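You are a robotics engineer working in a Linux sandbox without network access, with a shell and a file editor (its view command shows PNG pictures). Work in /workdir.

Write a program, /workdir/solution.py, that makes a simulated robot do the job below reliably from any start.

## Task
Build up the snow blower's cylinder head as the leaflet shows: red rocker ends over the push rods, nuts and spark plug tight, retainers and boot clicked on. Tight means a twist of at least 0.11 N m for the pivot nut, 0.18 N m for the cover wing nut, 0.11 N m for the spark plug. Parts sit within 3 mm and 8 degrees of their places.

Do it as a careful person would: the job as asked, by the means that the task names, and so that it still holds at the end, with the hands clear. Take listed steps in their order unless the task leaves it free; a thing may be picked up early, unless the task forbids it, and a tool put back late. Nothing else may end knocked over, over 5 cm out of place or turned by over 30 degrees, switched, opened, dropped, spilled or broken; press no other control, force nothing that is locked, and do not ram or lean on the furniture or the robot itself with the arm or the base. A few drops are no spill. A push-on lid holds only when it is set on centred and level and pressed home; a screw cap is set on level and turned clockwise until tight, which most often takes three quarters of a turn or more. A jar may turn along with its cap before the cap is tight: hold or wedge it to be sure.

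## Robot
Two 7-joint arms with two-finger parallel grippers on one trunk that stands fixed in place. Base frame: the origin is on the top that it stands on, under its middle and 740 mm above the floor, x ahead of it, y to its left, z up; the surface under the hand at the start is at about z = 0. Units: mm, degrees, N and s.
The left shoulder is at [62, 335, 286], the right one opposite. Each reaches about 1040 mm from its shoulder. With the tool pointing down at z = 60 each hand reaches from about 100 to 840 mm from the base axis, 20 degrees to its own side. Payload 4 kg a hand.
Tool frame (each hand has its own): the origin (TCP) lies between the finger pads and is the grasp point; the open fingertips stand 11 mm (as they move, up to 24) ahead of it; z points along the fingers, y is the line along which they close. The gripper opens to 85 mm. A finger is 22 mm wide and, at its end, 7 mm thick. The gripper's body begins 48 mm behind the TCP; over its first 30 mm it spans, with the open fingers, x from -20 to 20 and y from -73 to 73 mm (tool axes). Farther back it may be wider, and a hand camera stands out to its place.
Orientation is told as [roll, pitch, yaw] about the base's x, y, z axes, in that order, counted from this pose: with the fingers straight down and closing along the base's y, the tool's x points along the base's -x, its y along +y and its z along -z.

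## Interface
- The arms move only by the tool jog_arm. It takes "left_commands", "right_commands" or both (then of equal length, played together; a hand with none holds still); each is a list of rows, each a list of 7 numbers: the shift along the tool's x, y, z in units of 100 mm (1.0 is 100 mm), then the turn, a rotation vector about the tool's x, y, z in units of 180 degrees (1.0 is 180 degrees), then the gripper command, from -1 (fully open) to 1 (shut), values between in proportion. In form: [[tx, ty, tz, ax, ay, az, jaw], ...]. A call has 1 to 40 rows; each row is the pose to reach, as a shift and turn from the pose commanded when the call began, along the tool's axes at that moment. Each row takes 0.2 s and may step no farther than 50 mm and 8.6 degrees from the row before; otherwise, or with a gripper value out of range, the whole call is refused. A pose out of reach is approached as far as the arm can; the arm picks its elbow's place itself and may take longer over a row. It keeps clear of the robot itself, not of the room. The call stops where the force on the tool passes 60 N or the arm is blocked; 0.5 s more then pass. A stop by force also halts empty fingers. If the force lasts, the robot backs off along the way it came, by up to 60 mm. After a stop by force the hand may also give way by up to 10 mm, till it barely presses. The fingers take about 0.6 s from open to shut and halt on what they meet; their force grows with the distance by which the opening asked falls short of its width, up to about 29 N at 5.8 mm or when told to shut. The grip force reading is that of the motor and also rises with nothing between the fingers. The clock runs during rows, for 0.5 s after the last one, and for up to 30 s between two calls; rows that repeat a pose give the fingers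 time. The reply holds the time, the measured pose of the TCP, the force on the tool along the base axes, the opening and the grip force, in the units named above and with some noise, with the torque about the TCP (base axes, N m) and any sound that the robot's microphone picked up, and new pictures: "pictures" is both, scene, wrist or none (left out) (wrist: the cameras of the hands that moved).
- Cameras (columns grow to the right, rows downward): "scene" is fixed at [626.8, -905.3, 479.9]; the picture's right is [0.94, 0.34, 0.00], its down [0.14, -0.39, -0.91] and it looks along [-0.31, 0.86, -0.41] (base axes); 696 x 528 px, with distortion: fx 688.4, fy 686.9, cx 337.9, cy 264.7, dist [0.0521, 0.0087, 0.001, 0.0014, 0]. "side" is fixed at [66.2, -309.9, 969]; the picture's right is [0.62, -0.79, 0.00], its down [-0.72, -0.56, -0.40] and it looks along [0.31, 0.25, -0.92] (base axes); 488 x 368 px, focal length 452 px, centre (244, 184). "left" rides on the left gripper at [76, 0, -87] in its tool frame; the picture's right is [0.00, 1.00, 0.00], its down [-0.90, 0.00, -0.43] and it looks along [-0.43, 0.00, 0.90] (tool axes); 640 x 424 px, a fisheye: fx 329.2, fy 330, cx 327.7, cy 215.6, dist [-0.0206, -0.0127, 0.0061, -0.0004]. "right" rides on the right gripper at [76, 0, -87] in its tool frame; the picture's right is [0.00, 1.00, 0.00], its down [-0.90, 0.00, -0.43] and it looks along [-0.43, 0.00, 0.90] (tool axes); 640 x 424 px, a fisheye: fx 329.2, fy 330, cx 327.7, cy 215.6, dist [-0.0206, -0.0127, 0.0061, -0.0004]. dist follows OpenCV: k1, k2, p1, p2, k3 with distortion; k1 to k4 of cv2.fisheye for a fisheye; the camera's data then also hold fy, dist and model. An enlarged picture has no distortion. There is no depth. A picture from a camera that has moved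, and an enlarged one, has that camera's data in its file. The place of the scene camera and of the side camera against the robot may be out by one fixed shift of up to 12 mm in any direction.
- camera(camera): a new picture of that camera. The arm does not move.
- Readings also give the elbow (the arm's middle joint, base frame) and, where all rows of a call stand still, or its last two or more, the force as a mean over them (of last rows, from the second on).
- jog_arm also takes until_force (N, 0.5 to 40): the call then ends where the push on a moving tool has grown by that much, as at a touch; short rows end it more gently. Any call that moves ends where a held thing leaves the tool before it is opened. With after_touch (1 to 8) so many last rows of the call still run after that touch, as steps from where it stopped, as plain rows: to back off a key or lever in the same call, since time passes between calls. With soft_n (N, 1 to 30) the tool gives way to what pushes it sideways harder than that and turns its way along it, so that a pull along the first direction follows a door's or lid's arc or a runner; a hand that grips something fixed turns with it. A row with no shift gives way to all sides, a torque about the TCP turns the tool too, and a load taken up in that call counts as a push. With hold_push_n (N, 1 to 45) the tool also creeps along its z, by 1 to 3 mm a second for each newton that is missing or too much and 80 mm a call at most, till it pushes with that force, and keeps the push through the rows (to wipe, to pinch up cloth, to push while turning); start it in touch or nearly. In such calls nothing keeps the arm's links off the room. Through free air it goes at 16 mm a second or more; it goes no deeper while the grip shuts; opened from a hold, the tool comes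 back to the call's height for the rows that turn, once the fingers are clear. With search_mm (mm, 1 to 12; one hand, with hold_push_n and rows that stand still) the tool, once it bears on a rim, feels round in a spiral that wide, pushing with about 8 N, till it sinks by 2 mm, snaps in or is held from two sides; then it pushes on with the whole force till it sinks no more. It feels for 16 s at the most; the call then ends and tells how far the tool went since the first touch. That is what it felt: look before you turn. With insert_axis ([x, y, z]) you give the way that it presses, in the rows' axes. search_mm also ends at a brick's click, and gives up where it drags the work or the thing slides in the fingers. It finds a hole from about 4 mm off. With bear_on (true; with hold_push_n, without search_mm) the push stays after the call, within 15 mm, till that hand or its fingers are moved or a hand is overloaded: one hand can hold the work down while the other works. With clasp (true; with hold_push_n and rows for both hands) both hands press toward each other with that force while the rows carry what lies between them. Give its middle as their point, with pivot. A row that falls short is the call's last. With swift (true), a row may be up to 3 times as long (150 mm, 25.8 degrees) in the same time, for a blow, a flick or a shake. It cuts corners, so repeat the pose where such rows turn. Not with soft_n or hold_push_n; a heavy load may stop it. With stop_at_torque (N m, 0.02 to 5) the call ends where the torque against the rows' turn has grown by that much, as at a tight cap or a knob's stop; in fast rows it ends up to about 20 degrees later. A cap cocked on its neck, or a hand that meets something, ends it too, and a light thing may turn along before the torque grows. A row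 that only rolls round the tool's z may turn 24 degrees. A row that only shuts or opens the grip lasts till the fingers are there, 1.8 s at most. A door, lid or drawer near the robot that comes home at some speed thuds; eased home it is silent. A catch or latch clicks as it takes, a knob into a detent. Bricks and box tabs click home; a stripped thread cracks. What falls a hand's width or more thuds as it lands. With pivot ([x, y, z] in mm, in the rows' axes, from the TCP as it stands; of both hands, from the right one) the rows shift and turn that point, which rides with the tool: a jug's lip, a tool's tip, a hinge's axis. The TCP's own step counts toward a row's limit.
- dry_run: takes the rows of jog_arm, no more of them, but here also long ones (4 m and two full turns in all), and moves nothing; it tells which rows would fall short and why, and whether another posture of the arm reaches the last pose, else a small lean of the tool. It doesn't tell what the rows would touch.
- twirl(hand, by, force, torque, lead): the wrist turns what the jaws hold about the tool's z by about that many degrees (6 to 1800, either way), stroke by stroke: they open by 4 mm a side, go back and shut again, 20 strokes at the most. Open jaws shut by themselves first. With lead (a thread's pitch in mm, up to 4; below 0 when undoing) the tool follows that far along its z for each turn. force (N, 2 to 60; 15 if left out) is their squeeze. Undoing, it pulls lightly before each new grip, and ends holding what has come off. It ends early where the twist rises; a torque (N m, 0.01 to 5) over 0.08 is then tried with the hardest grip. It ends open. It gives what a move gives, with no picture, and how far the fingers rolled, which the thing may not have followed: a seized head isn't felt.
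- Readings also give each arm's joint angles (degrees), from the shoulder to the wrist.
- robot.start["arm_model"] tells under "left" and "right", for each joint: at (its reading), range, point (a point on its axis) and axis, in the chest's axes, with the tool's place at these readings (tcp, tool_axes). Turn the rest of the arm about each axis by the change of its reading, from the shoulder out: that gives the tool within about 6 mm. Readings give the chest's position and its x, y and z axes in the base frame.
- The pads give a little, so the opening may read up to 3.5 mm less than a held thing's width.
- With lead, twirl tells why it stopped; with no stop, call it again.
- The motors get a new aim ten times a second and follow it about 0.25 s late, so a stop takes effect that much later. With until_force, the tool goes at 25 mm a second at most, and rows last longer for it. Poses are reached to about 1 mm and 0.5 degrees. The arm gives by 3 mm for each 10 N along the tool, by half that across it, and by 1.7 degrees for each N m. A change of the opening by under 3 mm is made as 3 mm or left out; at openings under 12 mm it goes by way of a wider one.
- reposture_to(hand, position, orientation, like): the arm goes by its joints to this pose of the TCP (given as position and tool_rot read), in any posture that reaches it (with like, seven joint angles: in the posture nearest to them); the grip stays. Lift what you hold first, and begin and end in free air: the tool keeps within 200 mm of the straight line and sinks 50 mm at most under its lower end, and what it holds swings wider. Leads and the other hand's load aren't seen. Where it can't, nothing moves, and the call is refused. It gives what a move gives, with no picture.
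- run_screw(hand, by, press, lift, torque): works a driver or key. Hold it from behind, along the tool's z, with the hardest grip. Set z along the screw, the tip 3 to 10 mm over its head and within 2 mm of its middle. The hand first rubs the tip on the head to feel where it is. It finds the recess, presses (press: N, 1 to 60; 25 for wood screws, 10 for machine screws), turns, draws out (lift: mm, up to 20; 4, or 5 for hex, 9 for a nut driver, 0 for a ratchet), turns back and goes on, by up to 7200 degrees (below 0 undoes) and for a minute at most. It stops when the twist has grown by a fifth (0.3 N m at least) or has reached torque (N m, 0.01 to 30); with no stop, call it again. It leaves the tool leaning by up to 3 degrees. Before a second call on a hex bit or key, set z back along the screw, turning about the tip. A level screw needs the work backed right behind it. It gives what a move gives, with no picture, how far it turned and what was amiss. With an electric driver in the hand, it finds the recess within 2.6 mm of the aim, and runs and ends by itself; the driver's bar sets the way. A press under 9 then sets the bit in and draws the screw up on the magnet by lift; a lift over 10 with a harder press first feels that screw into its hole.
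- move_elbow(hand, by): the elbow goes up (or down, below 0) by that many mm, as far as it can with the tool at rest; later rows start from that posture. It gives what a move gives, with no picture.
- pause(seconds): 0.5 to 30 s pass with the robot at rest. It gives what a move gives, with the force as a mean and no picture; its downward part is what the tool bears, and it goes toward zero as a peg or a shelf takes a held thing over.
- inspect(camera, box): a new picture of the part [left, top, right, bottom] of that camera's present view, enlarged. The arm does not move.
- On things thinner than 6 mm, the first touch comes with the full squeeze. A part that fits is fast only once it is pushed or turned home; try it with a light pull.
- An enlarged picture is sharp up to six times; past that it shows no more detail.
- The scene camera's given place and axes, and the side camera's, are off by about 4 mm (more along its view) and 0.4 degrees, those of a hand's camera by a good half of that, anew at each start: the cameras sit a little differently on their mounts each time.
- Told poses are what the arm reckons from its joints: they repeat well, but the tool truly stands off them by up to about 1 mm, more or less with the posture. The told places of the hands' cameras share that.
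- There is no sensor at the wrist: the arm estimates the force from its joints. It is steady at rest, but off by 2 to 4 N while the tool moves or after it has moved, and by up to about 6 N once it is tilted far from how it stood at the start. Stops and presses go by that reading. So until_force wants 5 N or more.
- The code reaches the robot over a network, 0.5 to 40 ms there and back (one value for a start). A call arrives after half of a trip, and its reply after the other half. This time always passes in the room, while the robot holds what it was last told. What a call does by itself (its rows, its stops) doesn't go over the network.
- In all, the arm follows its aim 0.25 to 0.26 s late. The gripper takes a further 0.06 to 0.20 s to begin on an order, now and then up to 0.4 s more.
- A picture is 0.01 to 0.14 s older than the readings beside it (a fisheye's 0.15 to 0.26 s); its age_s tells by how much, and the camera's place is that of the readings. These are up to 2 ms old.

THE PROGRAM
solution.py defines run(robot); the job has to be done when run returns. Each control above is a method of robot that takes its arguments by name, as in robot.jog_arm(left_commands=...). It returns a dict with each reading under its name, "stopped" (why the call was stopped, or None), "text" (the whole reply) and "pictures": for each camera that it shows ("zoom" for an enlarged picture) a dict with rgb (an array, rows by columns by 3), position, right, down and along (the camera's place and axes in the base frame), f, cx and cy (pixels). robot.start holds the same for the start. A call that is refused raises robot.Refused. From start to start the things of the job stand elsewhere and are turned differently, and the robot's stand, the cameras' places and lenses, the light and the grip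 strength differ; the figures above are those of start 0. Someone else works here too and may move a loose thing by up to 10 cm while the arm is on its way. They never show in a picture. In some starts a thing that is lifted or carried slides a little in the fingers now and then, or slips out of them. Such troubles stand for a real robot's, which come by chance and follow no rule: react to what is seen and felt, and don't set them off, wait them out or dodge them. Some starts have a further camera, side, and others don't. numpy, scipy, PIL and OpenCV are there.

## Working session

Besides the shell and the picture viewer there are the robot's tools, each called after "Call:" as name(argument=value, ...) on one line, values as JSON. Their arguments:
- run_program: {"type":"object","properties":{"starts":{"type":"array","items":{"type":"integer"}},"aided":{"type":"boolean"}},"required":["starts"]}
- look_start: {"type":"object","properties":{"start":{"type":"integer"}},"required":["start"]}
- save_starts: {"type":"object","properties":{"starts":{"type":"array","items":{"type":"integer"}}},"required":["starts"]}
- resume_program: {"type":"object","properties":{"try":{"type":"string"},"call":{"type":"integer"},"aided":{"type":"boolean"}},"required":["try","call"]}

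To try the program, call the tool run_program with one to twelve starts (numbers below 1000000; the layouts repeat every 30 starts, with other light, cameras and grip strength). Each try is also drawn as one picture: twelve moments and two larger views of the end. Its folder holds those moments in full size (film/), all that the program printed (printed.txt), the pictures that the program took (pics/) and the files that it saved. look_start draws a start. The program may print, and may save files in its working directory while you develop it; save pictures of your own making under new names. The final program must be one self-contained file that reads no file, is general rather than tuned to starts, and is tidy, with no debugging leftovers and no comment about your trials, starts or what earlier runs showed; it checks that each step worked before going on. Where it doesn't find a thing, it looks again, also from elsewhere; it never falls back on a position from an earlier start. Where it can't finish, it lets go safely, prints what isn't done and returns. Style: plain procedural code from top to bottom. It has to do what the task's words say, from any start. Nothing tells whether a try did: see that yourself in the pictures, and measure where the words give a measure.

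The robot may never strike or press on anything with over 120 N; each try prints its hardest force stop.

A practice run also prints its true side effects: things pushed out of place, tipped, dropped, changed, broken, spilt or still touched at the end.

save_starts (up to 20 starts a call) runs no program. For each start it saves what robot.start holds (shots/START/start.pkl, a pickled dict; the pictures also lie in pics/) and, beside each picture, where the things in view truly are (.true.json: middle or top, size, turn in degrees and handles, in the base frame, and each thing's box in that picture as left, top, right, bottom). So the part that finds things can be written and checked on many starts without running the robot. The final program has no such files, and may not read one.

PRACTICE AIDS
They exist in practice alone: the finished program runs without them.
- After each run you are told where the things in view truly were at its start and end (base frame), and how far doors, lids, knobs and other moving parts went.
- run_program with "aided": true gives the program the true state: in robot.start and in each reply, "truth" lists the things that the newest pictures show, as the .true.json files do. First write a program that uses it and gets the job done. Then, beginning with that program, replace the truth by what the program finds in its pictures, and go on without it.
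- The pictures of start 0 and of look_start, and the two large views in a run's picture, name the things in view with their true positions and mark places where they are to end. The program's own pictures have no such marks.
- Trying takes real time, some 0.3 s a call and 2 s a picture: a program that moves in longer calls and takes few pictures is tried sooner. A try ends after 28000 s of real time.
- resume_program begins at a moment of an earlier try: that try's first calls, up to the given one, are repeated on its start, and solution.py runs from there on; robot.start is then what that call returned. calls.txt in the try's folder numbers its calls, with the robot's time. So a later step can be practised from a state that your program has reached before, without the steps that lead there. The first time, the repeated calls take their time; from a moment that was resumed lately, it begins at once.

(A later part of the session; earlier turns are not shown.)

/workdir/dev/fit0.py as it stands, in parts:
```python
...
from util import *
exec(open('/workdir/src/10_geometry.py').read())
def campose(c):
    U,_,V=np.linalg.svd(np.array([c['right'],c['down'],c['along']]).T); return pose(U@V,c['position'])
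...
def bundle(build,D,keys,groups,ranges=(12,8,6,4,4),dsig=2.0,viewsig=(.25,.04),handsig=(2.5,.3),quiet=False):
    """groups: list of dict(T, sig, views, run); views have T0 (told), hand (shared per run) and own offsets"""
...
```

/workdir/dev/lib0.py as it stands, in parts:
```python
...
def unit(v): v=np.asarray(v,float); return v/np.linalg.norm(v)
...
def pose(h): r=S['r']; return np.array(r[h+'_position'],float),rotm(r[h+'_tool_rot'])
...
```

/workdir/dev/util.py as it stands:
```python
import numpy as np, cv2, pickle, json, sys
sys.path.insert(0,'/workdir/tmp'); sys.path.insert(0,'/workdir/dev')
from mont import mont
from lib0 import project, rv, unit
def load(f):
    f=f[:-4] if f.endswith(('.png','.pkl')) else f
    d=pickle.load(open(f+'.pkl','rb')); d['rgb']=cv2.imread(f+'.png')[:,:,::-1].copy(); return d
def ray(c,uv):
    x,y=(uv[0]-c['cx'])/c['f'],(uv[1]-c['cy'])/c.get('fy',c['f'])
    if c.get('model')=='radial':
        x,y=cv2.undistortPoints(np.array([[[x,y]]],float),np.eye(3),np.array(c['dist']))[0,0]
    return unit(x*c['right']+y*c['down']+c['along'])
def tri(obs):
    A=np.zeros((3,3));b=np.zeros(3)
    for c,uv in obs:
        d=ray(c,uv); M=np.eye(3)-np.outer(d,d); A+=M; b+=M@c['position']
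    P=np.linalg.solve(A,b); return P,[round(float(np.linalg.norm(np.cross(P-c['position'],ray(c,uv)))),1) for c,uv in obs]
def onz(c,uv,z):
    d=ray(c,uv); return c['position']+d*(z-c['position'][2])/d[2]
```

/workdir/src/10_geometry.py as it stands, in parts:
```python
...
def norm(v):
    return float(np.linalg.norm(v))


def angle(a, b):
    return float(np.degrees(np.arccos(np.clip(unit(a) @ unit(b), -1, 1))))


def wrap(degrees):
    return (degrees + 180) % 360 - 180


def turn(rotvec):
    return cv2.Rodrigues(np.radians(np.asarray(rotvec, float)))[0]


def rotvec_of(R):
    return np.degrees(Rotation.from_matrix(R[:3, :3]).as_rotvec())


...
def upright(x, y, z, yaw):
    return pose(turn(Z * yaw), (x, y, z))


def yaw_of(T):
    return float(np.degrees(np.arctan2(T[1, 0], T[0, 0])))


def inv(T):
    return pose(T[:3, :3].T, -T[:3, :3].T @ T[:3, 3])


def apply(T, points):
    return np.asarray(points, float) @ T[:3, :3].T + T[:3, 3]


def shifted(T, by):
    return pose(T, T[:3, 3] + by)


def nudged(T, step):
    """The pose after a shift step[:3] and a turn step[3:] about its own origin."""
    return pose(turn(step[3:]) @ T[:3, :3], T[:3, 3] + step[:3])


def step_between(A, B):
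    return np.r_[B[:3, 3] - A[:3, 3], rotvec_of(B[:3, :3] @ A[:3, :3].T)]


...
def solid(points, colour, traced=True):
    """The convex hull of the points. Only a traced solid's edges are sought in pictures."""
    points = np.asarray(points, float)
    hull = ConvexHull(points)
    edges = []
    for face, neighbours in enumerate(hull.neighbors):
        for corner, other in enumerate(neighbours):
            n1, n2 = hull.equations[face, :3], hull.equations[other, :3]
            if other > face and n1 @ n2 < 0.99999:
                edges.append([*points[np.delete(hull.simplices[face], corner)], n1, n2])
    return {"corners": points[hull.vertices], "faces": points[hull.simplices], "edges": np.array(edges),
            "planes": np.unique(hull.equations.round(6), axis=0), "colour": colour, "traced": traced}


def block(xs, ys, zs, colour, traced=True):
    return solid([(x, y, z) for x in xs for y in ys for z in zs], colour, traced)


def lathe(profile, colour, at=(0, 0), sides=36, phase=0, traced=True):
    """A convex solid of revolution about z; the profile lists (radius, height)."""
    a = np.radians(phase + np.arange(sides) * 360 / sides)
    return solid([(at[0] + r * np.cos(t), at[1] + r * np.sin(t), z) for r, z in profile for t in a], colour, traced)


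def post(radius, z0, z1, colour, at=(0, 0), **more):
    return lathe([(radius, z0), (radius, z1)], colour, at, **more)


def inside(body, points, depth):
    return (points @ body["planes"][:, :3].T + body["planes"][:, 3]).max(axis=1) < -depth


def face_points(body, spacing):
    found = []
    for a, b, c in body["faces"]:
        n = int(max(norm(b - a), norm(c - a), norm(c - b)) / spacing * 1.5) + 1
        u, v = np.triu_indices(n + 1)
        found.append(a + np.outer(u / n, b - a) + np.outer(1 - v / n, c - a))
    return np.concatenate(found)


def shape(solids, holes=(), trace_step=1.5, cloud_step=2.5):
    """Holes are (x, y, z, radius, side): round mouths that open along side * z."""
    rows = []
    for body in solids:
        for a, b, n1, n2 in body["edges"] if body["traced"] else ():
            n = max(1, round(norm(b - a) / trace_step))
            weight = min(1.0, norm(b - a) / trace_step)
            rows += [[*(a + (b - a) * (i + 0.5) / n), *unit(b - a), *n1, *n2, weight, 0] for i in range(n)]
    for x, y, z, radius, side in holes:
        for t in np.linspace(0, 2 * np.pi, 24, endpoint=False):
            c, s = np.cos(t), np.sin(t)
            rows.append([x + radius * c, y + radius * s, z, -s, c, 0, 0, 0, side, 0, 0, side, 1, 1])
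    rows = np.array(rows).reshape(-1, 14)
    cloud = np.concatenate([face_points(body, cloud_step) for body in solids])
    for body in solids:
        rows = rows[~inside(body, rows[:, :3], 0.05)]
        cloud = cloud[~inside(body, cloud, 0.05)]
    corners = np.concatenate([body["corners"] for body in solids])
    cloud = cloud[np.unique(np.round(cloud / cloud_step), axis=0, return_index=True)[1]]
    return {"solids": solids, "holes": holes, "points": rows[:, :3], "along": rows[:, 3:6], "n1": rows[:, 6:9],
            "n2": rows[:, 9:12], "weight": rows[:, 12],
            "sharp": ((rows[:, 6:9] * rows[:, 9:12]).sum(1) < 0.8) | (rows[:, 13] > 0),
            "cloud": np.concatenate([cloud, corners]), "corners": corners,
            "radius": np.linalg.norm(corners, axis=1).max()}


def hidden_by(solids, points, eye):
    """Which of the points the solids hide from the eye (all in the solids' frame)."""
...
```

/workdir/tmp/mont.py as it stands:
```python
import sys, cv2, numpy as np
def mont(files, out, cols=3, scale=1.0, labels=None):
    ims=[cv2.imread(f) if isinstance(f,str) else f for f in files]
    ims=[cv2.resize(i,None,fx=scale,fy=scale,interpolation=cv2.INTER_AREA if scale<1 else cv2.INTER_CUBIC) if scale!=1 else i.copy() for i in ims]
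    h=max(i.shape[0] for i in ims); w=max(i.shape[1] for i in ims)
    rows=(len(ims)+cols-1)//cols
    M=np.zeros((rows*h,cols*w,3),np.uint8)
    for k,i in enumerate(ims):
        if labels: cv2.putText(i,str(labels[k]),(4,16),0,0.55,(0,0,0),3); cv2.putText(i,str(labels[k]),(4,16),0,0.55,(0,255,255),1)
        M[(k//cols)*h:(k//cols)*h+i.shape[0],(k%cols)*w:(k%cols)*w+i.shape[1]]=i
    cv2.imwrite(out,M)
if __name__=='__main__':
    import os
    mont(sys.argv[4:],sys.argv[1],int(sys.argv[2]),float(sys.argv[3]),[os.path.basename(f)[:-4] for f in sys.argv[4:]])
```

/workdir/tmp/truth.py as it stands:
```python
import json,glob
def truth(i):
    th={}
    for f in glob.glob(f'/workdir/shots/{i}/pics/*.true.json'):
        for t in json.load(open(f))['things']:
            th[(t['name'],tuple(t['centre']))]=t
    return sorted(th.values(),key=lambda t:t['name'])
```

View /workdir/tmp/m.png

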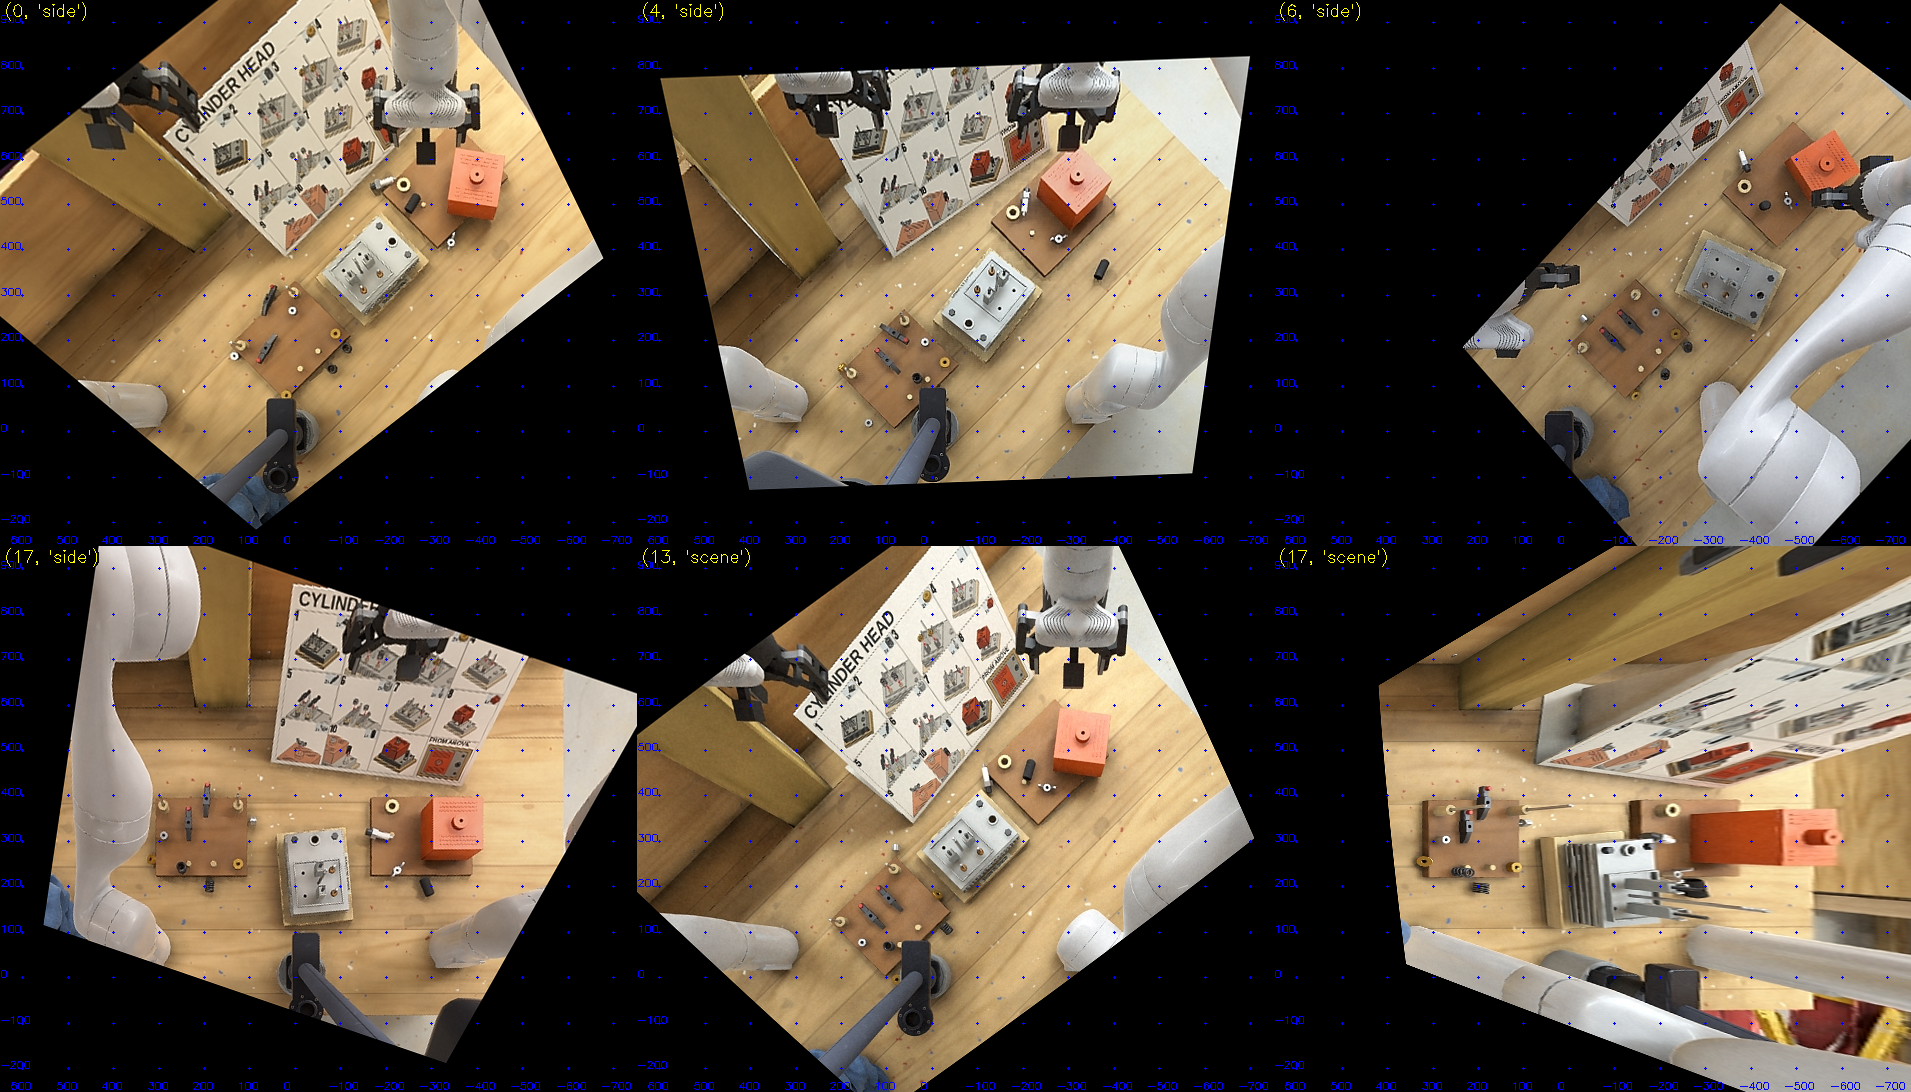

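```bash
cd /workdir
cat > src/20_models.py <<'E'


# --------------------------------------------------------------------------------------
# The things of the job. A part's origin is its middle, and its z points up once it is fitted.
# --------------------------------------------------------------------------------------

DECK = 50.0
VALVES_X = (0.0, -48.0)
VALVE_Y, ROD_Y = -30.0, 30.0
CENTRE_STUD = (-24.0, 0.0)
PLUG_HOLE = (67.0, 0.0)


def head_shape():
    solids = [block((-100, 100), (-75, 75), (0, 14), "pine", False),
              block((-85, 85), (-60, 60), (14, DECK), "deck"),
              post(11.5, DECK, 54, "deck", PLUG_HOLE),
              lathe([(3, DECK), (3, 142.8), (1.8, 144)], "steel", CENTRE_STUD, 24)]
    holes = [(*PLUG_HOLE, 54, 7.25, 1)]
    for side in (-1, 1):
        solids += [post(7.3, DECK, 57, "dark", (71, 42 * side), sides=6, phase=30),
                   block((-71, 23), (46 * side, 49 * side), (DECK, 56), "deck"),
                   block((-24 + 44 * side, -24 + 47 * side), (-49, 49), (DECK, 56), "deck")]
    for x in VALVES_X:
        solids += [lathe([(6.7, DECK), (6.7, 58), (3.7, 61.5)], "brass", (x, VALVE_Y), 24),
                   lathe([(3, DECK), (3, 84), (2, 85)], "steel", (x, VALVE_Y), 24),
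                   lathe([(3, 85.5), (3, 107), (2, 108)], "dark", (x, 0), 24),
                   block((x - 10.5, x + 10.5), (-6.6, 6.6), (DECK, 85.5), "deck"),
                   block((x - 10.5, x - 8), (-6.6, 6.6), (85.5, 91), "deck"),
                   block((x + 8, x + 10.5), (-6.6, 6.6), (85.5, 91), "deck")]
        holes.append((x, ROD_Y, DECK, 3.6, 1))
    return shape(solids, holes, 2.5, 3)


def bore(radius, z0, z1):
    return [(0, 0, z0, radius, -1), (0, 0, z1, radius, 1)]


def make_shapes():
    wings = [solid([(side * x, y, z) for x, z in ((7, -7), (7, 1), (14, 9), (18.5, 9), (18.5, 2)) for y in (-1.8, 1.8)],
                   "steel") for side in (-1, 1)]
    nose = solid([(x, y, z) for x in (-5, 5) for y, z in ((-12, -6.5), (-12, 2), (-24, 0.5), (-36, -3.5), (-36, -6.5))],
                 "dark")
    return {
        "head": head_shape(),
        "spring": shape([post(10, -11, 11, "dark")], bore(7.5, -11, 11)),
        "retainer": shape([post(11, -4, 4, "gold")], bore(4.7, -4, 4)),
        "rod": shape([lathe([(2, -33), (3, -32), (3, 32), (2, 33)], "steel", sides=24)]),
        "rocker": shape([block((-7, 7), (-12, 12), (-6.5, 3.5), "dark"), block((-5.7, 5.7), (12, 36), (-6.5, 2), "dark"),
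                         nose, post(4.6, 2, 6.5, "red", (0, 30), sides=6, phase=30)], bore(3.5, -6.5, 3.5)),
        "nut": shape([post(8.3, -6.5, 6.5, "steel")], bore(3.2, -6.5, 6.5)),
        "plug": shape([lathe([(5.5, -30), (7, -28.5), (7, -17)], "dark"), post(11.5, -17, -6, "steel", sides=6, phase=30),
                       lathe([(5.8, -6), (5.8, 21), (4.5, 23)], "white"), post(2.6, 23, 30, "steel", sides=24)]),
        "cover": shape([block((-51, 51), (-53, 53), (-39.5, 27), "orange"), post(15, 27, 39.5, "orange")],
                       [(0, 0, 39.5, 4, 1)], 3, 4),
        "wing nut": shape([post(8, -9, 2, "steel"), *wings], bore(3.3, -9, 2)),
        "boot": shape([lathe([(10, -20), (10, 16), (7, 20)], "dark")], [(0, 0, -20, 6.2, -1)]),
        "small board": shape([block((-100, 100), (-85, 85), (0, 12), "board"),
                              *[post(10, 12, 32, "pine", (x, 60)) for x in (-80, 80)],
                              *[post(6, 12, 20, "pine", (x, -60)) for x in (-27, 27)]], (), 3, 3),
        "large board": shape([block((-110, 110), (-85, 85), (0, 12), "board"),
                              post(14, 12, 23, "pine", (-65, 60)), post(4.5, 12, 22, "pine", (-65, 0))], (), 3, 3),
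        "leaflet": shape([solid([(x, y + t, z) for x in (-210, 210) for y, z in ((0, 0), (140, 264)) for t in (0, 4)],
                                "paper")], (), 8, 10),
        "trunk": shape([post(52, 0, 45, "robot", traced=False), post(48, 45, 64, "robot", traced=False),
                        post(34, 64, 86, "robot", traced=False), block((-115, 70), (-28, 28), (84, 105), "robot", False),
                        solid([(x + 18 * np.cos(t), 18 * np.sin(t), z) for x, z in ((0, 105), (-110, 750))
                               for t in np.arange(12) * np.pi / 6], "robot", False)], (), 3, 5),
    }


SHAPES = make_shapes()


def fingertip(gap):
    """How far the fingertips stand ahead of the TCP at this opening."""
    return float(np.sqrt(57.5 ** 2 - (gap / 2 - 5.7) ** 2) - 33)


def finger_solids(narrow, wide):
    """The room that the fingers take up between two openings."""
    solids = []
    inner, outer, tip, back = narrow / 2, wide / 2, fingertip(narrow), fingertip(wide)
    for side in (-1, 1):
        for section in ([(11, inner, tip), (11, outer + 7.5, tip), (11, inner, back - 38), (11, outer + 7.5, back - 38)],
                        [(8, outer + 6, tip - 3), (8, outer + 13, tip - 3), (13.5, outer + 6, back - 40),
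                         (13.5, outer + 27, back - 40)],
                        [(19.5, inner, tip - 37), (19.5, outer + 14, tip - 37), (19.5, outer + 33, tip - 46),
                         (19.5, max(63, outer + 33), -58), (19.5, 70, -98), (19.5, 5, -98)]):
            solids.append(solid([(s * x, side * y, z) for x, y, z in section for s in (-1, 1)], "robot", False))
    return solids


PALM = [block((-20, 20), (-36, 36), (-80, -52), "robot", False),
        lathe([(30, -78), (39, -95), (39, -140)], "robot", sides=12, traced=False),
        solid([(x, y, z) for x, z in ((35, -122), (60, -98), (88, -88), (101, -116), (40, -142)) for y in (-16, 16)],
              "robot", False),
        block((-68, -35), (-16, 16), (-136, -87), "robot", False),
        block((0, 76), (-49, 49), (-182, -140), "robot", False),
        post(49, -360, -140, "robot", sides=12, traced=False)]
E
cat > src/30_arms.py <<'E'


# --------------------------------------------------------------------------------------
# What is known during a run
# --------------------------------------------------------------------------------------

HANDS = ("left", "right")
OPEN = 85.3
state = {}      # the robot, its latest reading, each hand's commanded pose and opening, the bench's axes
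things = {}     # name -> {"kind", "pose"} for everything that has been located


class Trouble(Exception):
    """A step did not work as planned."""


def control(name, **arguments):
    reply = getattr(state["robot"], name)(**arguments)
    if "right_position" in reply:
        state["reading"] = reply
    return reply


def tool_pose(hand):
    reading = state["reading"]
    R = Rotation.from_euler("xyz", reading[hand + "_tool_rot"], degrees=True).as_matrix()
    return pose(R @ np.diag([-1.0, 1.0, -1.0]), reading[hand + "_position"])


def finger_gap(hand):
    return state["reading"][hand + "_finger_gap"]


def tool_force(hand):
    return np.array(state["reading"][hand + "_contact_force"], float)


def other(hand):
    return HANDS[hand == "left"]


# --------------------------------------------------------------------------------------
# Reach and clearance
# --------------------------------------------------------------------------------------

UPPER_ARM, FOREARM, WRIST = 421.0, 314.5, 309.5
BACK_WALL = 265     # the bench's post and back wall stand this far behind the row of parts boards


def shoulder(hand):
    return np.array([60.0, 330.0 if hand == "left" else -330.0, 286.0])


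def arm_line(hand, position, axis):
    """Elbow and wrist for a TCP position and tool axis, with the elbow as high as it goes."""
    wrist = position - WRIST * axis
    span = np.clip(norm(wrist - shoulder(hand)), 120, UPPER_ARM + FOREARM - 1)
    out = unit(wrist - shoulder(hand))
    along = (span ** 2 + UPPER_ARM ** 2 - FOREARM ** 2) / (2 * span)
    return shoulder(hand) + along * out + np.sqrt(UPPER_ARM ** 2 - along ** 2) * unit(Z - out * out[2]), wrist


def rolled(hand, position, axis, roll):
    """The tool pose at which the last joint stands at about this angle."""
    elbow, wrist = arm_line(hand, position, axis)
    y = unit(np.cross(axis, wrist - elbow))
    R = np.column_stack([np.cross(y, axis), y, axis])
    return pose(R @ turn(-Z * roll), position)


def roll_of(hand, T):
    R = rolled(hand, T[:3, 3], T[:3, 2], 0)[:3, :3].T @ T[:3, :3]
    return -yaw_of(R)


def reach_margin(hand, T):
    """Roughly how many degrees the arm stays inside its limits at this tool pose."""
    elbow, wrist = arm_line(hand, T[:3, 3], T[:3, 2])
    out = wrist - shoulder(hand)
    bend = angle(wrist - elbow, T[:3, 2])
    return min((norm(out) - 250) / 3, (725 - norm(out)) / 2, (norm(out[:2]) - 90) / 3, 114 - bend, bend - 15,
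               165 - abs(roll_of(hand, T)))


def hull_of(solids):
    return {"planes": np.concatenate([body["planes"] for body in solids]).astype(np.float32),
            "starts": np.cumsum([0] + [len(body["planes"]) for body in solids[:-1]]),
            "corners": np.concatenate([body["corners"] for body in solids])}


PALM_HULL = hull_of(PALM)
FINGER_HULLS = {}


def finger_hull(narrow, wide):
    key = (round(narrow), round(wide))
    if key not in FINGER_HULLS:
        FINGER_HULLS[key] = hull_of(finger_solids(*key))
    return FINGER_HULLS[key]


def hull_distance(hull, points):
    """A lower bound of the distance from the points to the hull, in its own frame (30 at most)."""
    near = points[((points > hull["corners"].min(axis=0) - 30) & (points < hull["corners"].max(axis=0) + 30)).all(axis=1)]
    if not len(near):
        return 30.0
    heights = hull["planes"][:, :3] @ near.T.astype(np.float32) + hull["planes"][:, 3:]
    return min(30.0, min(float(part.max(axis=0).min()) for part in np.split(heights, hull["starts"][1:])))


def obstacles(but=(), around=None, radius=420):
    cloud = np.concatenate([apply(thing["pose"], SHAPES[thing["kind"]]["cloud"])
                            for name, thing in things.items() if name not in but])
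    return cloud if around is None else cloud[np.linalg.norm(cloud - around, axis=1) < radius]


def finger_clearance(T, narrow, wide, cloud):
    hull = finger_hull(narrow, wide)
    return min(apply(T, hull["corners"])[:, 2].min(), hull_distance(hull, apply(inv(T), cloud)))


def palm_clearance(T, cloud):
    return min(apply(T, PALM_HULL["corners"])[:, 2].min(), hull_distance(PALM_HULL, apply(inv(T), cloud)))


def arm_points(hand, T):
    elbow, wrist = arm_line(hand, T[:3, 3], T[:3, 2])
    return np.concatenate([np.linspace(shoulder(hand), elbow, 5)[2:], np.linspace(elbow, wrist, 6),
                           np.linspace(wrist, T[:3, 3] - 50 * T[:3, 2], 5)])


def wall_clearance(hand, T):
    if "bench" not in state:
        return 100.0
    to_bench = inv(state["bench"])
    corners = np.concatenate([PALM_HULL["corners"], finger_hull(OPEN, OPEN)["corners"]])
    return BACK_WALL - max(apply(to_bench, arm_points(hand, T))[:, 1].max() + 60, apply(to_bench @ T, corners)[:, 1].max())


def arm_clearance(hand, T):
    """How far the arm's links stay from the back wall and the trunk's pole."""
    pole = np.linspace((0, 0, 105), (-110, 0, 750), 14)
    links = arm_points(hand, T)[:-2]
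    return min(wall_clearance(hand, T), np.linalg.norm(links[:, None] - pole, axis=2).min() - 72)


def pose_is_free(hand, T, cloud, gap=OPEN, margin=12):
    return (reach_margin(hand, T) > 0 and arm_clearance(hand, T) > 0 and palm_clearance(T, cloud) > margin
            and finger_clearance(T, gap, gap, cloud) > margin)


# --------------------------------------------------------------------------------------
# Moving
# --------------------------------------------------------------------------------------

CRUISE = 185    # the height at which a hand and its load clear everything on the bench


def rows_for(hand, path):
    to_tool = inv(state["aim"][hand])
    jaw = float(np.clip(1 - 2 * state["opening"][hand] / OPEN, -1, 1))
    return [[*map(float, np.r_[(to_tool @ T)[:3, 3] / 100, rotvec_of(to_tool @ T) / 180]), jaw] for T in path]


def follow(hand, path, **options):
    """Runs through the poses, one a row. Tells whether the hand got to the end."""
    for first in range(0, len(path), 20 if len(path) > 40 else 40):
        part = path[first:first + (20 if len(path) > 40 else 40)]
        reply = control("jog_arm", **{hand + "_commands": rows_for(hand, part)}, **options)
        short = norm(tool_pose(hand)[:3, 3] - part[-1][:3, 3]) > 10 or "out of reach" in reply["text"]
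        stopped = bool(reply["stopped"]) or short
        state["aim"][hand] = tool_pose(hand) if stopped or "hold_push_n" in options else part[-1]
        if stopped:
            return False
    return True


def straight(A, B, stride=45.0):
    step = step_between(A, B)
    n = int(max(1, np.ceil(norm(step[:3]) / stride), np.ceil(norm(step[3:]) / 8)))
    return [nudged(A, step * (i + 1) / n) for i in range(n)]


def glide(hand, T, stride=45.0, rest=0, **options):
    return follow(hand, straight(state["aim"][hand], T, stride) + [T] * rest, **options)


def set_opening(hand, gap):
    state["opening"][hand] = gap
    follow(hand, [state["aim"][hand]])


def sweep(hand, A, B, via=()):
    """Poses from A to B through the points via, with the wrist rolling the way that its joint allows."""
    roll_a, roll_b = roll_of(hand, A), roll_of(hand, B)
    if abs(roll_a) > 120 and A is state["aim"][hand]:
        last_joint = state["reading"][hand + "_joint angles"][6]
        roll_a = last_joint + wrap(roll_a - last_joint)
    knots = np.array([A[:3, 3], *via, B[:3, 3]])
    marks = np.r_[0, np.cumsum(np.linalg.norm(np.diff(knots, axis=0), axis=1) + 1e-3)]
    n = int(max(1, marks[-1] / 45, abs(roll_b - roll_a) / 12))
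    while True:
        path = [rolled(hand, np.array([np.interp(t * marks[-1], marks, knots[:, i]) for i in range(3)]),
                       unit((1 - t) * A[:3, 2] + t * B[:3, 2]), (1 - t) * roll_a + t * roll_b)
                for t in np.linspace(0, 1, n + 1)]
        steps = np.array([step_between(a, b) for a, b in zip(path, path[1:])])
        excess = max(np.linalg.norm(steps[:, :3], axis=1).max() / 48, np.linalg.norm(steps[:, 3:], axis=1).max() / 8.3)
        if excess <= 1 or n > 150:
            return path[1:] if excess <= 1 else None
        n = max(n + 1, int(n * min(excess, 1.5)))


def route(hand, goal, load=0):
    """A free way to the goal, over the things on the bench. The load hangs that far below the TCP."""
    start = state["aim"][hand]
    cloud = obstacles(but=[state["held"][hand]])[::3]
    gap = max(state["opening"][hand], finger_gap(hand))
    middle = (start[:3, 3] + goal[:3, 3]) / 2
    outward = unit((middle - shoulder(hand)) * [1, 1, 0])
    best, best_margin = None, -np.inf
    for height in (0, CRUISE + load, CRUISE + load + 60):
        A, B = [T if T[2, 3] >= height else shifted(T, Z * (height - T[2, 3])) for T in (start, goal)]
        for bulge in (0, 80, 160):
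            across = sweep(hand, A, B, [(A[:3, 3] + B[:3, 3]) / 2 + outward * bulge] if bulge else ())
            if across is None:
                continue
            ends = min(10, reach_margin(hand, start), reach_margin(hand, goal))
            walls = min(5, arm_clearance(hand, start), arm_clearance(hand, goal))
            margin = min(min(reach_margin(hand, T) - ends + 8, arm_clearance(hand, T) - walls + 3,
                             min(palm_clearance(T, cloud), finger_clearance(T, gap, gap, cloud),
                                 finger_clearance(shifted(T, -Z * load), gap, gap, cloud)) - 15) for T in across)
            if margin > best_margin:
                best_margin = margin
                best = (straight(start, A) if A is not start else []) + across + (straight(B, goal) if B is not goal else [])
            if margin >= 0:
                return best
    if best_margin < -12:
        raise Trouble("no free way for the %s hand" % hand)
    return best


def raise_elbow(hand):
    T = tool_pose(hand)
    lack = arm_line(hand, T[:3, 3], T[:3, 2])[0][2] - state["reading"][hand + "_elbow"][2]
    if lack > 15:
        control("move_elbow", hand=hand, by=float(lack))


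def travel(hand, goal, load=0):
    raise_elbow(hand)
    if not follow(hand, route(hand, goal, load) + [goal]):
        raise Trouble("the %s hand was stopped on its way" % hand)


def begin(robot):
    state.clear()
    things.clear()
    state.update(robot=robot, reading=robot.start, opening={hand: OPEN for hand in HANDS},
                 held={hand: None for hand in HANDS}, mount={hand: np.zeros(6) for hand in HANDS})
    state["aim"] = {hand: tool_pose(hand) for hand in HANDS}
    things["trunk"] = {"kind": "trunk", "pose": np.eye(4)}
E
cat > dev/t.py <<'E'
import pickle,time
t=time.time()
for f in('10_geometry','20_models','30_arms'): exec(open(f'/workdir/src/{f}.py').read())
print(time.time()-t,{k:(len(v['points']),len(v['cloud'])) for k,v in SHAPES.items()})
R0=np.diag([-1.,1,-1])
for h,p,r,q in [('right',[380.8,-250.2,259.8],[0,0,-90],[108.6,64.5,73.6]),('right',[200.3,-79.8,300.1],[0,0,-180],[109.8,71.9,-60.7]),('right',[200.5,-120.0,300.3],[0,0,110],[113,72.6,-119.6]),('left',[300.3,150.3,330.1],[0,0,0],[103.8,77.9,142.6]),('left',[453.6,75.3,362.9],[0,0,0],[68.8,89.5,141.3]),('right',[250.0,-79.9,330.1],[0,-25,45],[121.9,69.9,119.4])]:
    T=pose(Rotation.from_euler('xyz',r,degrees=True).as_matrix()@R0,p); e,w=arm_line(h,T[:3,3],T[:3,2]); print(q,round(angle(e-shoulder(h),w-e)),round(angle(w-e,T[:3,2])),round(roll_of(h,T)),e.round())
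E
python3 dev/t.py
```

```text
5.133336305618286 {'head': (4468, 14807), 'spring': (660, 434), 'retainer': (300, 322), 'rod': (1176, 314), 'rocker': (465, 606), 'nut': (444, 282), 'plug': (1566, 889), 'cover': (604, 3327), 'wing nut': (446, 384), 'boot': (1104, 710), 'small board': (1520, 9184), 'large board': (932, 9716), 'leaflet': (360, 1991), 'trunk': (0, 7471)}
[108.6, 64.5, 73.6] 109 65 76 [ 105. -319.  704.]
[109.8, 71.9, -60.7] 110 72 -61 [  54. -341.  707.]
[113, 72.6, -119.6] 114 73 -126 [  34. -369.  704.]
[103.8, 77.9, 142.6] 103 78 -143 [ 54. 334. 707.]
[68.8, 89.5, 141.3] 69 89 -147 [190. 246. 678.]
[121.9, 69.9, 119.4] 121 51 163 [  -3. -431.  690.]
```

```bash
cd /workdir; cat > dev/t.py <<'E'
import pickle,time
for f in('10_geometry',): exec(open(f'/workdir/src/{f}.py').read())
np.set_printoptions(precision=2,suppress=True,linewidth=200)
A=[]
for i in range(30):
    s=pickle.load(open(f'shots/{i}/start.pkl','rb'))
    for h in('left','right'):
        c=s['pictures'][h]; T=pose(Rotation.from_euler('xyz',s[h+'_tool_rot'],degrees=True).as_matrix()@np.diag([-1.,1,-1]),s[h+'_position'])
        M=inv(T)@pose(np.array([c['right'],c['down'],c['along']]).T,c['position']); m=s['arm_model'][h]
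        A.append(np.r_[M[:3,3],M[:3,2],c['f'],c['cx'],c['cy'],c['rgb'].shape[:2],np.abs(m['point'][0]),np.dot(m['axis'][6],m['tool_axes'][2])*(1 if h=='left' else -1)])
A=np.array(A); print(A.min(0)); print(A.max(0)); print(set(pickle.load(open(f'shots/{i}/start.pkl','rb'))['pictures'][h].get('model') for i in range(30) for h in('left','right')))
E
python3 dev/t.py
```

```text
[ 74.8   -0.9  -87.73  -0.43  -0.     0.9  329.2  327.7  215.6  424.   640.    60.   330.   128.3    1.  ]
[ 76.7    0.9  -86.5   -0.43   0.     0.9  329.2  327.7  215.6  424.   640.    60.   330.   128.3    1.  ]
{'fisheye'}
```

```bash
cd /workdir; cat > dev/t.py <<'E'
from fit0 import *
import glob
np.set_printoptions(precision=2,suppress=True,linewidth=200)
for fs in (sorted(glob.glob('../runs/004_start0/headz*.pkl')),sorted(glob.glob('../runs/005_start21/p0[0-4]*.pkl'))):
  for f in fs:
    c=load(f); s=c['state']; h='right'; T=pose(Rotation.from_euler('xyz',s[h+'_tool_rot'],degrees=True).as_matrix()@np.diag([-1.,1,-1]),s[h+'_position'])
    M=inv(T)@campose(c); print(M[:3,3],rotvec_of(M))
  print()
E
cd dev; python3 t.py
```

```text
[ 75.7   -0.22 -87.26] [-20.03 -19.89  88.33]
[ 76.36  -0.18 -87.03] [-20.01 -19.92  88.33]
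[ 76.05  -0.07 -87.53] [-19.96 -19.92  88.26]
[ 75.97   0.42 -87.37] [-19.89 -19.99  88.34]
[ 76.1    0.24 -87.23] [-19.98 -19.97  88.28]
[ 76.2    0.09 -86.88] [-20.03 -20.01  88.28]
[ 75.93  -0.01 -86.88] [-20.04 -20.01  88.26]
[ 75.38  -0.53 -86.74] [-19.97 -19.9   88.29]

[ 75.37   0.15 -87.18] [-19.94 -20.    88.32]
[ 75.5    0.21 -86.93] [-20.04 -19.93  88.38]
[ 75.79   0.56 -87.16] [-19.96 -19.95  88.38]
[ 75.06  -0.07 -87.2 ] [-19.98 -19.89  88.4 ]
[ 75.54   0.33 -86.97] [-20.   -19.97  88.34]
[ 75.11   0.24 -86.9 ] [-20.01 -19.88  88.32]
[ 75.83   0.41 -87.26] [-19.98 -20.03  88.33]
[ 75.4    0.17 -86.97] [-19.99 -19.85  88.34]
[ 76.11   0.15 -87.02] [-19.94 -20.08  88.31]
[ 75.64   0.34 -86.8 ] [-19.96 -19.97  88.29]
```

```bash
cd /workdir; python3 - <<'E'
import re
s=open('src/30_arms.py').read()
s=s.replace('''        last_joint = state["reading"][hand + "_joint angles"][6]
''','''        last_joint = state["reading"][hand + "_joint angles"][6] * (1 if hand == "right" else -1)
''')
s=s.replace('''def begin(robot):''','''def ready_pose(hand):
    along, back = state["bench"][:3, 0], state["bench"][:3, 1]
    return rolled(hand, shoulder(hand) + 330 * unit(along + (-0.15 if hand == "left" else 0.6) * back) + 40 * Z, -Z, 0)


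def park(hand):
    """Raises the arm out of the other one's way."""
    if not state["parked"][hand]:
        along = state["bench"][:3, 0]
        travel(hand, ready_pose(hand))
        follow(hand, sweep(hand, state["aim"][hand], rolled(hand, shoulder(hand) + 450 * along + 630 * Z, along, 0)))
        state["parked"][hand] = True


def activate(hand):
    park(other(hand))
    if state["parked"][hand]:
        follow(hand, sweep(hand, state["aim"][hand], ready_pose(hand)))
        state["parked"][hand] = False
    state["hand"] = hand


def begin(robot):''')
s=s.replace('''mount={hand: np.zeros(6) for hand in HANDS})''','''parked={hand: False for hand in HANDS},
                 lens=robot.start["pictures"], mount={}, hand="right")''')
open('src/30_arms.py','w').write(s)
s=open('src/10_geometry.py').read()
a=s.index('    edges = []\n'); b=s.index('    return {"corners": points[hull.vertices]')
s=s[:a]+'''    normals = hull.equations[:, :3]
    face, corner = np.nonzero((hull.neighbors > np.arange(len(normals))[:, None])
                              & ((normals[:, None] * normals[hull.neighbors]).sum(axis=2) < 0.99999))
    edges = np.stack([points[hull.simplices[face, corner - 1]], points[hull.simplices[face, corner - 2]],
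                      normals[face], normals[hull.neighbors[face, corner]]], axis=1)
'''+s[b:].replace('"edges": np.array(edges)','"edges": edges')
a=s.index('def face_points'); b=s.index('def shape(')
s=s[:a]+'''def face_points(body, spacing):
    """Points spread over the faces, in strips along each triangle's longest side."""
    found = []
    for corners in body["faces"]:
        sides = np.linalg.norm(corners - corners[[1, 2, 0]], axis=1)
        a, b, c = np.roll(corners, -sides.argmax(), axis=0)
        u = np.linspace(0, 1, int(sides.max() / spacing * 1.3) + 2)[:, None, None]
        v = np.linspace(0, 1, int(sides.min() / spacing * 1.3) + 2)[None, :, None]
        tip, near, far = (a, b, c) if sides.argmin() == (sides.argmax() + 1) % 3 else (b, a, c)
        found.append((tip + u * (near - tip + v * (far - near))).reshape(-1, 3))
    points = np.concatenate(found)
    return points[np.unique(np.round(points / spacing) @ [1, 1e3, 1e6], return_index=True)[1]]


'''+s[b:]
a=s.index('    rows = []\n    for body in solids:\n        for a, b'); b=s.index('    for x, y, z, radius, side in holes')
s=s[:a]+'''    rows = [np.zeros((0, 14))]
    for body in solids:
        if body["traced"]:
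            length = np.linalg.norm(body["edges"][:, 1] - body["edges"][:, 0], axis=1)
            count = np.maximum(1, np.round(length / trace_step)).astype(int)
            a, b, n1, n2 = np.repeat(body["edges"], count, axis=0).transpose(1, 0, 2)
            share = np.concatenate([(np.arange(n) + 0.5) / n for n in count])[:, None]
            rows.append(np.c_[a + share * (b - a), unit(b - a), n1, n2, np.repeat(np.minimum(1, length / trace_step), count),
                              np.zeros(len(a))])
'''+s[b:]
s=s.replace('''            rows.append([x + radius * c, y + radius * s, z, -s, c, 0, 0, 0, side, 0, 0, side, 1, 1])
    rows = np.array(rows).reshape(-1, 14)''','''            rows.append([[x + radius * c, y + radius * s, z, -s, c, 0, 0, 0, side, 0, 0, side, 1, 1]])
    rows = np.concatenate(rows)''')
s=s.replace('''    cloud = cloud[np.unique(np.round(cloud / cloud_step), axis=0, return_index=True)[1]]
''','')
s=s.replace('''    return (points @ body["planes"][:, :3].T + body["planes"][:, 3]).max(axis=1) < -depth''','''    within = ((points > body["corners"].min(axis=0)) & (points < body["corners"].max(axis=0))).all(axis=1)
    within[within] = (points[within] @ body["planes"][:, :3].T + body["planes"][:, 3]).max(axis=1) < -depth
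    return within''')
open('src/10_geometry.py','w').write(s)
E
cat > src/40_cameras.py <<'E'


# --------------------------------------------------------------------------------------
# Pictures. A view is an enlarged, undistorted picture of a hand camera with that camera's pose.
# --------------------------------------------------------------------------------------

CAMERA = pose(np.column_stack([Y, unit([-0.9026, 0, -0.4305]), unit([-0.4305, 0, 0.9026])]), (76, 0, -87))


def mount(hand):
    """The camera's pose on the hand, with the correction found by calibration."""
    return CAMERA @ nudged(np.eye(4), state["mount"].get(hand, np.zeros(6)))


def fisheye_pixels(hand, rays):
    lens = state["lens"][hand]
    off_axis = np.hypot(rays[:, 0], rays[:, 1]) + 1e-9
    theta = np.arctan2(off_axis, rays[:, 2])
    bent = theta * np.polyval([*lens["dist"][::-1], 1], theta ** 2)
    return rays[:, :2] * (bent / off_axis)[:, None] * (lens["f"], lens["fy"]) + (lens["cx"], lens["cy"])


def snap(hand, target, radius):
    """A view of the ball of this radius round the target."""
    middle = apply(inv(tool_pose(hand) @ mount(hand)), target)
    u, v = fisheye_pixels(hand, middle[None])[0]
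    half = max(36, state["lens"][hand]["f"] * np.arctan(radius / norm(middle)))
    height, width = state["lens"][hand]["rgb"].shape[:2]
    u, v = np.clip(u, 0, width), np.clip(v, 0, height)
    box = [int(max(0, u - half)), int(max(0, v - half)), int(min(width, u + half)), int(min(height, v + half))]
    picture = control("inspect", camera=hand, box=box)["pictures"]["zoom"]
    return make_view(picture, hand, tool_pose(hand), finger_gap(hand))


def make_view(picture, hand, tool, gap):
    return {"hand": hand, "tool": tool, "gap": gap, "pose": tool @ mount(hand), "f": picture["f"], "rgb": picture["rgb"],
            "centre": np.array([picture["cx"], picture["cy"]]),
            "smooth": cv2.GaussianBlur(picture["rgb"].astype(np.float32), (0, 0), 0.8)}


def pixels(view, points):
    local = apply(inv(view["pose"]), points)
    return local[..., :2] / np.maximum(local[..., 2:], 1) * view["f"] + view["centre"]


def eye_of(view):
    return view["pose"][:3, 3]


def sight_is_clear(eye, target, but=()):
    probes = target + np.array([(0, 0, 0), (9, 0, 0), (-9, 0, 0), (0, 9, 0), (0, -9, 0)])
    for name, thing in things.items():
        if name not in but and thing["kind"] in ("head", "cover", "trunk", "leaflet"):
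            to_thing = inv(thing["pose"])
            if hidden_by(SHAPES[thing["kind"]]["solids"], apply(to_thing, probes), apply(to_thing, eye)).any():
                return False
    return True


def viewpoints(hand, target, distance, leans=(0, 14, 28), but=()):
    """Free tool poses from which the camera sees the target a little above its picture's middle."""
    cloud = obstacles(but=[state["held"][hand]], around=target, radius=distance + 300)[::3]
    sight = CAMERA[:3, :3] @ unit([0, -0.14, 1])
    found = []
    for lean in leans:
        for yaw in range(0, 360, 20):
            R = turn(Z * yaw) @ turn(Y * lean) @ np.diag([-1.0, 1.0, -1.0])
            eye = target - distance * R @ sight
            T = pose(R, eye - R @ CAMERA[:3, 3])
            if reach_margin(hand, T) > 4 and pose_is_free(hand, T, cloud, margin=18) and sight_is_clear(eye, target, but):
                found.append(T)
    return found


def effort(hand, T):
    """About how many seconds the hand needs to get there."""
    now = state["aim"][hand]
    return max(norm(T[:3, 3] - now[:3, 3]) / 220, abs(roll_of(hand, T) - roll_of(hand, now)) / 42)


def sight_from(T, target):
    return target - apply(T, CAMERA[:3, 3])


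def pick_viewpoints(hand, target, candidates, count, apart, seen_from=()):
    """Viewpoints that are near at hand and whose lines of sight lie about this many degrees apart."""
    chosen, sights = [], [target - eye for eye in seen_from]
    while candidates and len(chosen) < count:
        best = min(candidates, key=lambda T: effort(hand, T)
                   + 0.5 * sum(max(0, apart - angle(sight_from(T, target), s)) for s in sights))
        candidates = [T for T in candidates if T is not best]
        chosen.append(best)
        sights.append(sight_from(best, target))
    return chosen


def look_from(hand, T, target, radius):
    travel(hand, T)
    return snap(hand, target, radius)
E
sed -i 's/route(hand, goal, load) + \[goal\])/route(hand, goal, load) + [goal] * 2)/' src/30_arms.py
cat > dev/rec.py <<'E'


# ---- development only
import pickle, time
DBG={'n':0,'t0':time.time(),'tag':''}
_make_view=make_view
def make_view(picture,hand,tool,gap):
    v=_make_view(picture,hand,tool,gap); DBG['n']+=1; v['id']=DBG['n']
    name='v%03d'%DBG['n']; cv2.imwrite(name+'.png',picture['rgb'][:,:,::-1])
    pickle.dump(dict(pic={k:x for k,x in picture.items() if k!='rgb'},hand=hand,tool=tool,gap=gap,tag=DBG['tag'],mount=dict(state['mount']),clock=state['reading'].get('clock'),
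        things={k:{a:b for a,b in t.items() if a!='views'} for k,t in things.items()},bench=state.get('bench'),truth=state['reading'].get('truth')),open(name+'.pkl','wb'))
    return v
LOG=open('log.txt','w',buffering=1)
def log(*a): print(*a,file=LOG)
np.set_printoptions(precision=2,suppress=True,linewidth=220)
_control=control
def control(name,**kw):
    DBG['calls']=DBG.get('calls',0)+1
    try: r=_control(name,**kw)
    except Exception as e:
        log('#%d'%DBG['calls'],name,'REFUSED',e); raise
    h=kw.get('hand') or kw.get('camera') or ('left' if 'left_commands' in kw else 'right')
    ex=[l for l in r['text'].split('\n') if not l.startswith(('clock','left_','right_','chest ','stops so far','hardest press')) and 'times; it has' not in l and 'joints allow a turn' not in l]
    opt={k:(len(v) if k.endswith('commands') else v) for k,v in kw.items() if k not in('hand','camera','box')}
    if name=='inspect': log('#%d'%DBG['calls'],'inspect -> v%03d'%(DBG['n']+1),DBG['tag'])
    elif h+'_position' in r: log('#%d'%DBG['calls'],name,h,opt,'t',r['clock'],'p',r[h+'_position'],'r',r[h+'_tool_rot'],'F',r[h+'_contact_force'],'T',r[h+'_torque'],'g',r[h+'_finger_gap'],r[h+'_grasp_force'],'q',[round(x) for x in r[h+'_joint angles']],ex or '')
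    else: log('#%d'%DBG['calls'],name,ex)
    return r
KIND={'valve spring':'spring','spring retainer':'retainer','push rod':'rod','rocker arm':'rocker','pivot nut':'nut','valve cover':'cover','cover wing nut':'wing nut','spark plug':'plug','plug boot':'boot'}
def world_from_truth(truth):
    rods=sorted([np.array(t['centre']) for t in truth if t['name']=='push rod'],key=lambda p:-p[1]); u=unit((rods[1]-rods[0])*[1,1,0]); s=np.cross(Z,u)
    B=pose(np.column_stack([u,s,Z]),(rods[0]+rods[1])/2*[1,1,0]-60*s); state['bench']=B
    things['small board']=dict(kind='small board',pose=B); things['large board']=dict(kind='large board',pose=shifted(B,480*u))
    things['leaflet']=dict(kind='leaflet',pose=shifted(B,390*u+120*s))
    for t in truth:
        if t['name']=='cylinder head': things['head']=dict(kind='head',pose=upright(*t['centre'][:2],0,t['yaw']))
        if t['name'] in KIND:
            k=KIND[t['name']]; n=k+(' 2' if k+' 1' in things else ' 1'); things[n]=dict(kind=k,pose=upright(*t['centre'],t['yaw']),tilt=t['tilt'])
E
cat > dev/collect.py <<'E'
def run(robot):
    begin(robot); h='right'
    DBG['tag']='lookout'
    y=min(-250,tool_pose('left')[1,3]-300)
    R=turn(Z*200)@turn(Y*14)@np.diag([-1.,1,-1]); T=pose(R,(300,y,500))
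    follow(h,sweep(h,state['aim'][h],T)+[T]*2)
    snap(h,np.array([330,-150,0.]),750)
    R=turn(Z*230)@turn(Y*0)@turn(X*0)@np.diag([-1.,1,-1]); T=pose(R,(400,y,470))
    follow(h,sweep(h,state['aim'][h],T)+[T]*2)
    snap(h,np.array([330,-150,0.]),750)
    truth=pickle.load(open('/workdir/dev/truth.pkl','rb'))
    th=min(truth.values(),key=lambda T:sum(min(norm(np.array(a['centre'])-b['centre']) for b in T) for a in robot.start['truth']))
    world_from_truth(th); pickle.dump(th,open('truth.pkl','wb'))
    park('right')
    T=state['aim']['left']; s=apply(inv(state['bench']),T[:3,3])[1]
    glide('left',shifted(T,-state['bench'][:3,1]*max(0,s-120)))
    H=things['head']['pose'][:3,3]+60*Z
    for h in HANDS:
        activate(h); DBG['tag']='calib'
        C=viewpoints(h,H,280,(-10,0,14,28)); log(len(C))
        for T in sorted(pick_viewpoints(h,H,C,4,40),key=lambda T:roll_of(h,T)): look_from(h,T,H,115)
        for z in (['small board'] if h=='left' else ['small board','large board']):
            DBG['tag']='zone '+z; P=things[z]['pose'][:3,3]+10*Z
            C=viewpoints(h,P,430,(0,14,28,40)); log(len(C))
            for T in pick_viewpoints(h,P,C,2 if z=='small board' else 3,25): look_from(h,T,P,200)
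        for n,t in sorted(things.items(),key=lambda a:a[1]['pose'][1,3]*(-1 if h=='right' else 1)):
            P=t['pose'][:3,3]
            if 'tilt' not in t or t.get('done'): continue
            if h=='left' and (norm((P-shoulder('right'))[:2])>330 or P[0]>300): continue
            DBG['tag']='close '+n
            C=viewpoints(h,P,260 if t['kind']=='cover' else 190,(-12,0,14,28),[n]); log(n,len(C))
            try:
                for T in pick_viewpoints(h,P,C,2,35): look_from(h,T,P,{'cover':90,'rocker':50,'plug':45,'rod':45}.get(t['kind'],35))
                t['done']=len(C)>1
            except Trouble as e: log('TROUBLE',e); print(e)
    park(h)
    print('real',round(time.time()-DBG['t0']),'cpu',round(time.process_time()),'views',DBG['n'],[n for n,t in things.items() if 'tilt' in t and not t.get('done')])
E
python3 - <<'E'
import sys,pickle; sys.path.insert(0,'tmp')
from truth import truth
T={i:truth(i) for i in range(30)}; pickle.dump(T,open('dev/truth.pkl','wb'))
E
python3 - <<'E'
s=open('dev/collect.py').read(); import pickle
T=pickle.load(open('dev/truth.pkl','rb'))
T={i:[{k:t[k] for k in('name','centre','yaw','tilt')} for t in v] for i,v in T.items()}
open('dev/truthdata.py','w').write('TRUTH='+repr(T)+'\n')
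open('dev/collect.py','w').write(s.replace("pickle.load(open('/workdir/dev/truth.pkl','rb'))","TRUTH"))
E
cat src/[1-4]*.py dev/rec.py dev/truthdata.py dev/collect.py > solution.py; cd tmp; time python3 -c "
import runpy; g=runpy.run_path('../solution.py'); print({k:(len(v['points']),len(v['cloud'])) for k,v in g['SHAPES'].items()})"
```

```text
{'head': (4468, 17746), 'spring': (660, 412), 'retainer': (300, 291), 'rod': (1176, 314), 'rocker': (465, 671), 'nut': (444, 282), 'plug': (1566, 960), 'cover': (604, 3373), 'wing nut': (446, 390), 'boot': (1104, 659), 'small board': (1520, 9298), 'large board': (932, 9806), 'leaflet': (360, 2027), 'trunk': (0, 7569)}
real	0m1.402s
user	0m0.782s
sys	0m0.135s
```

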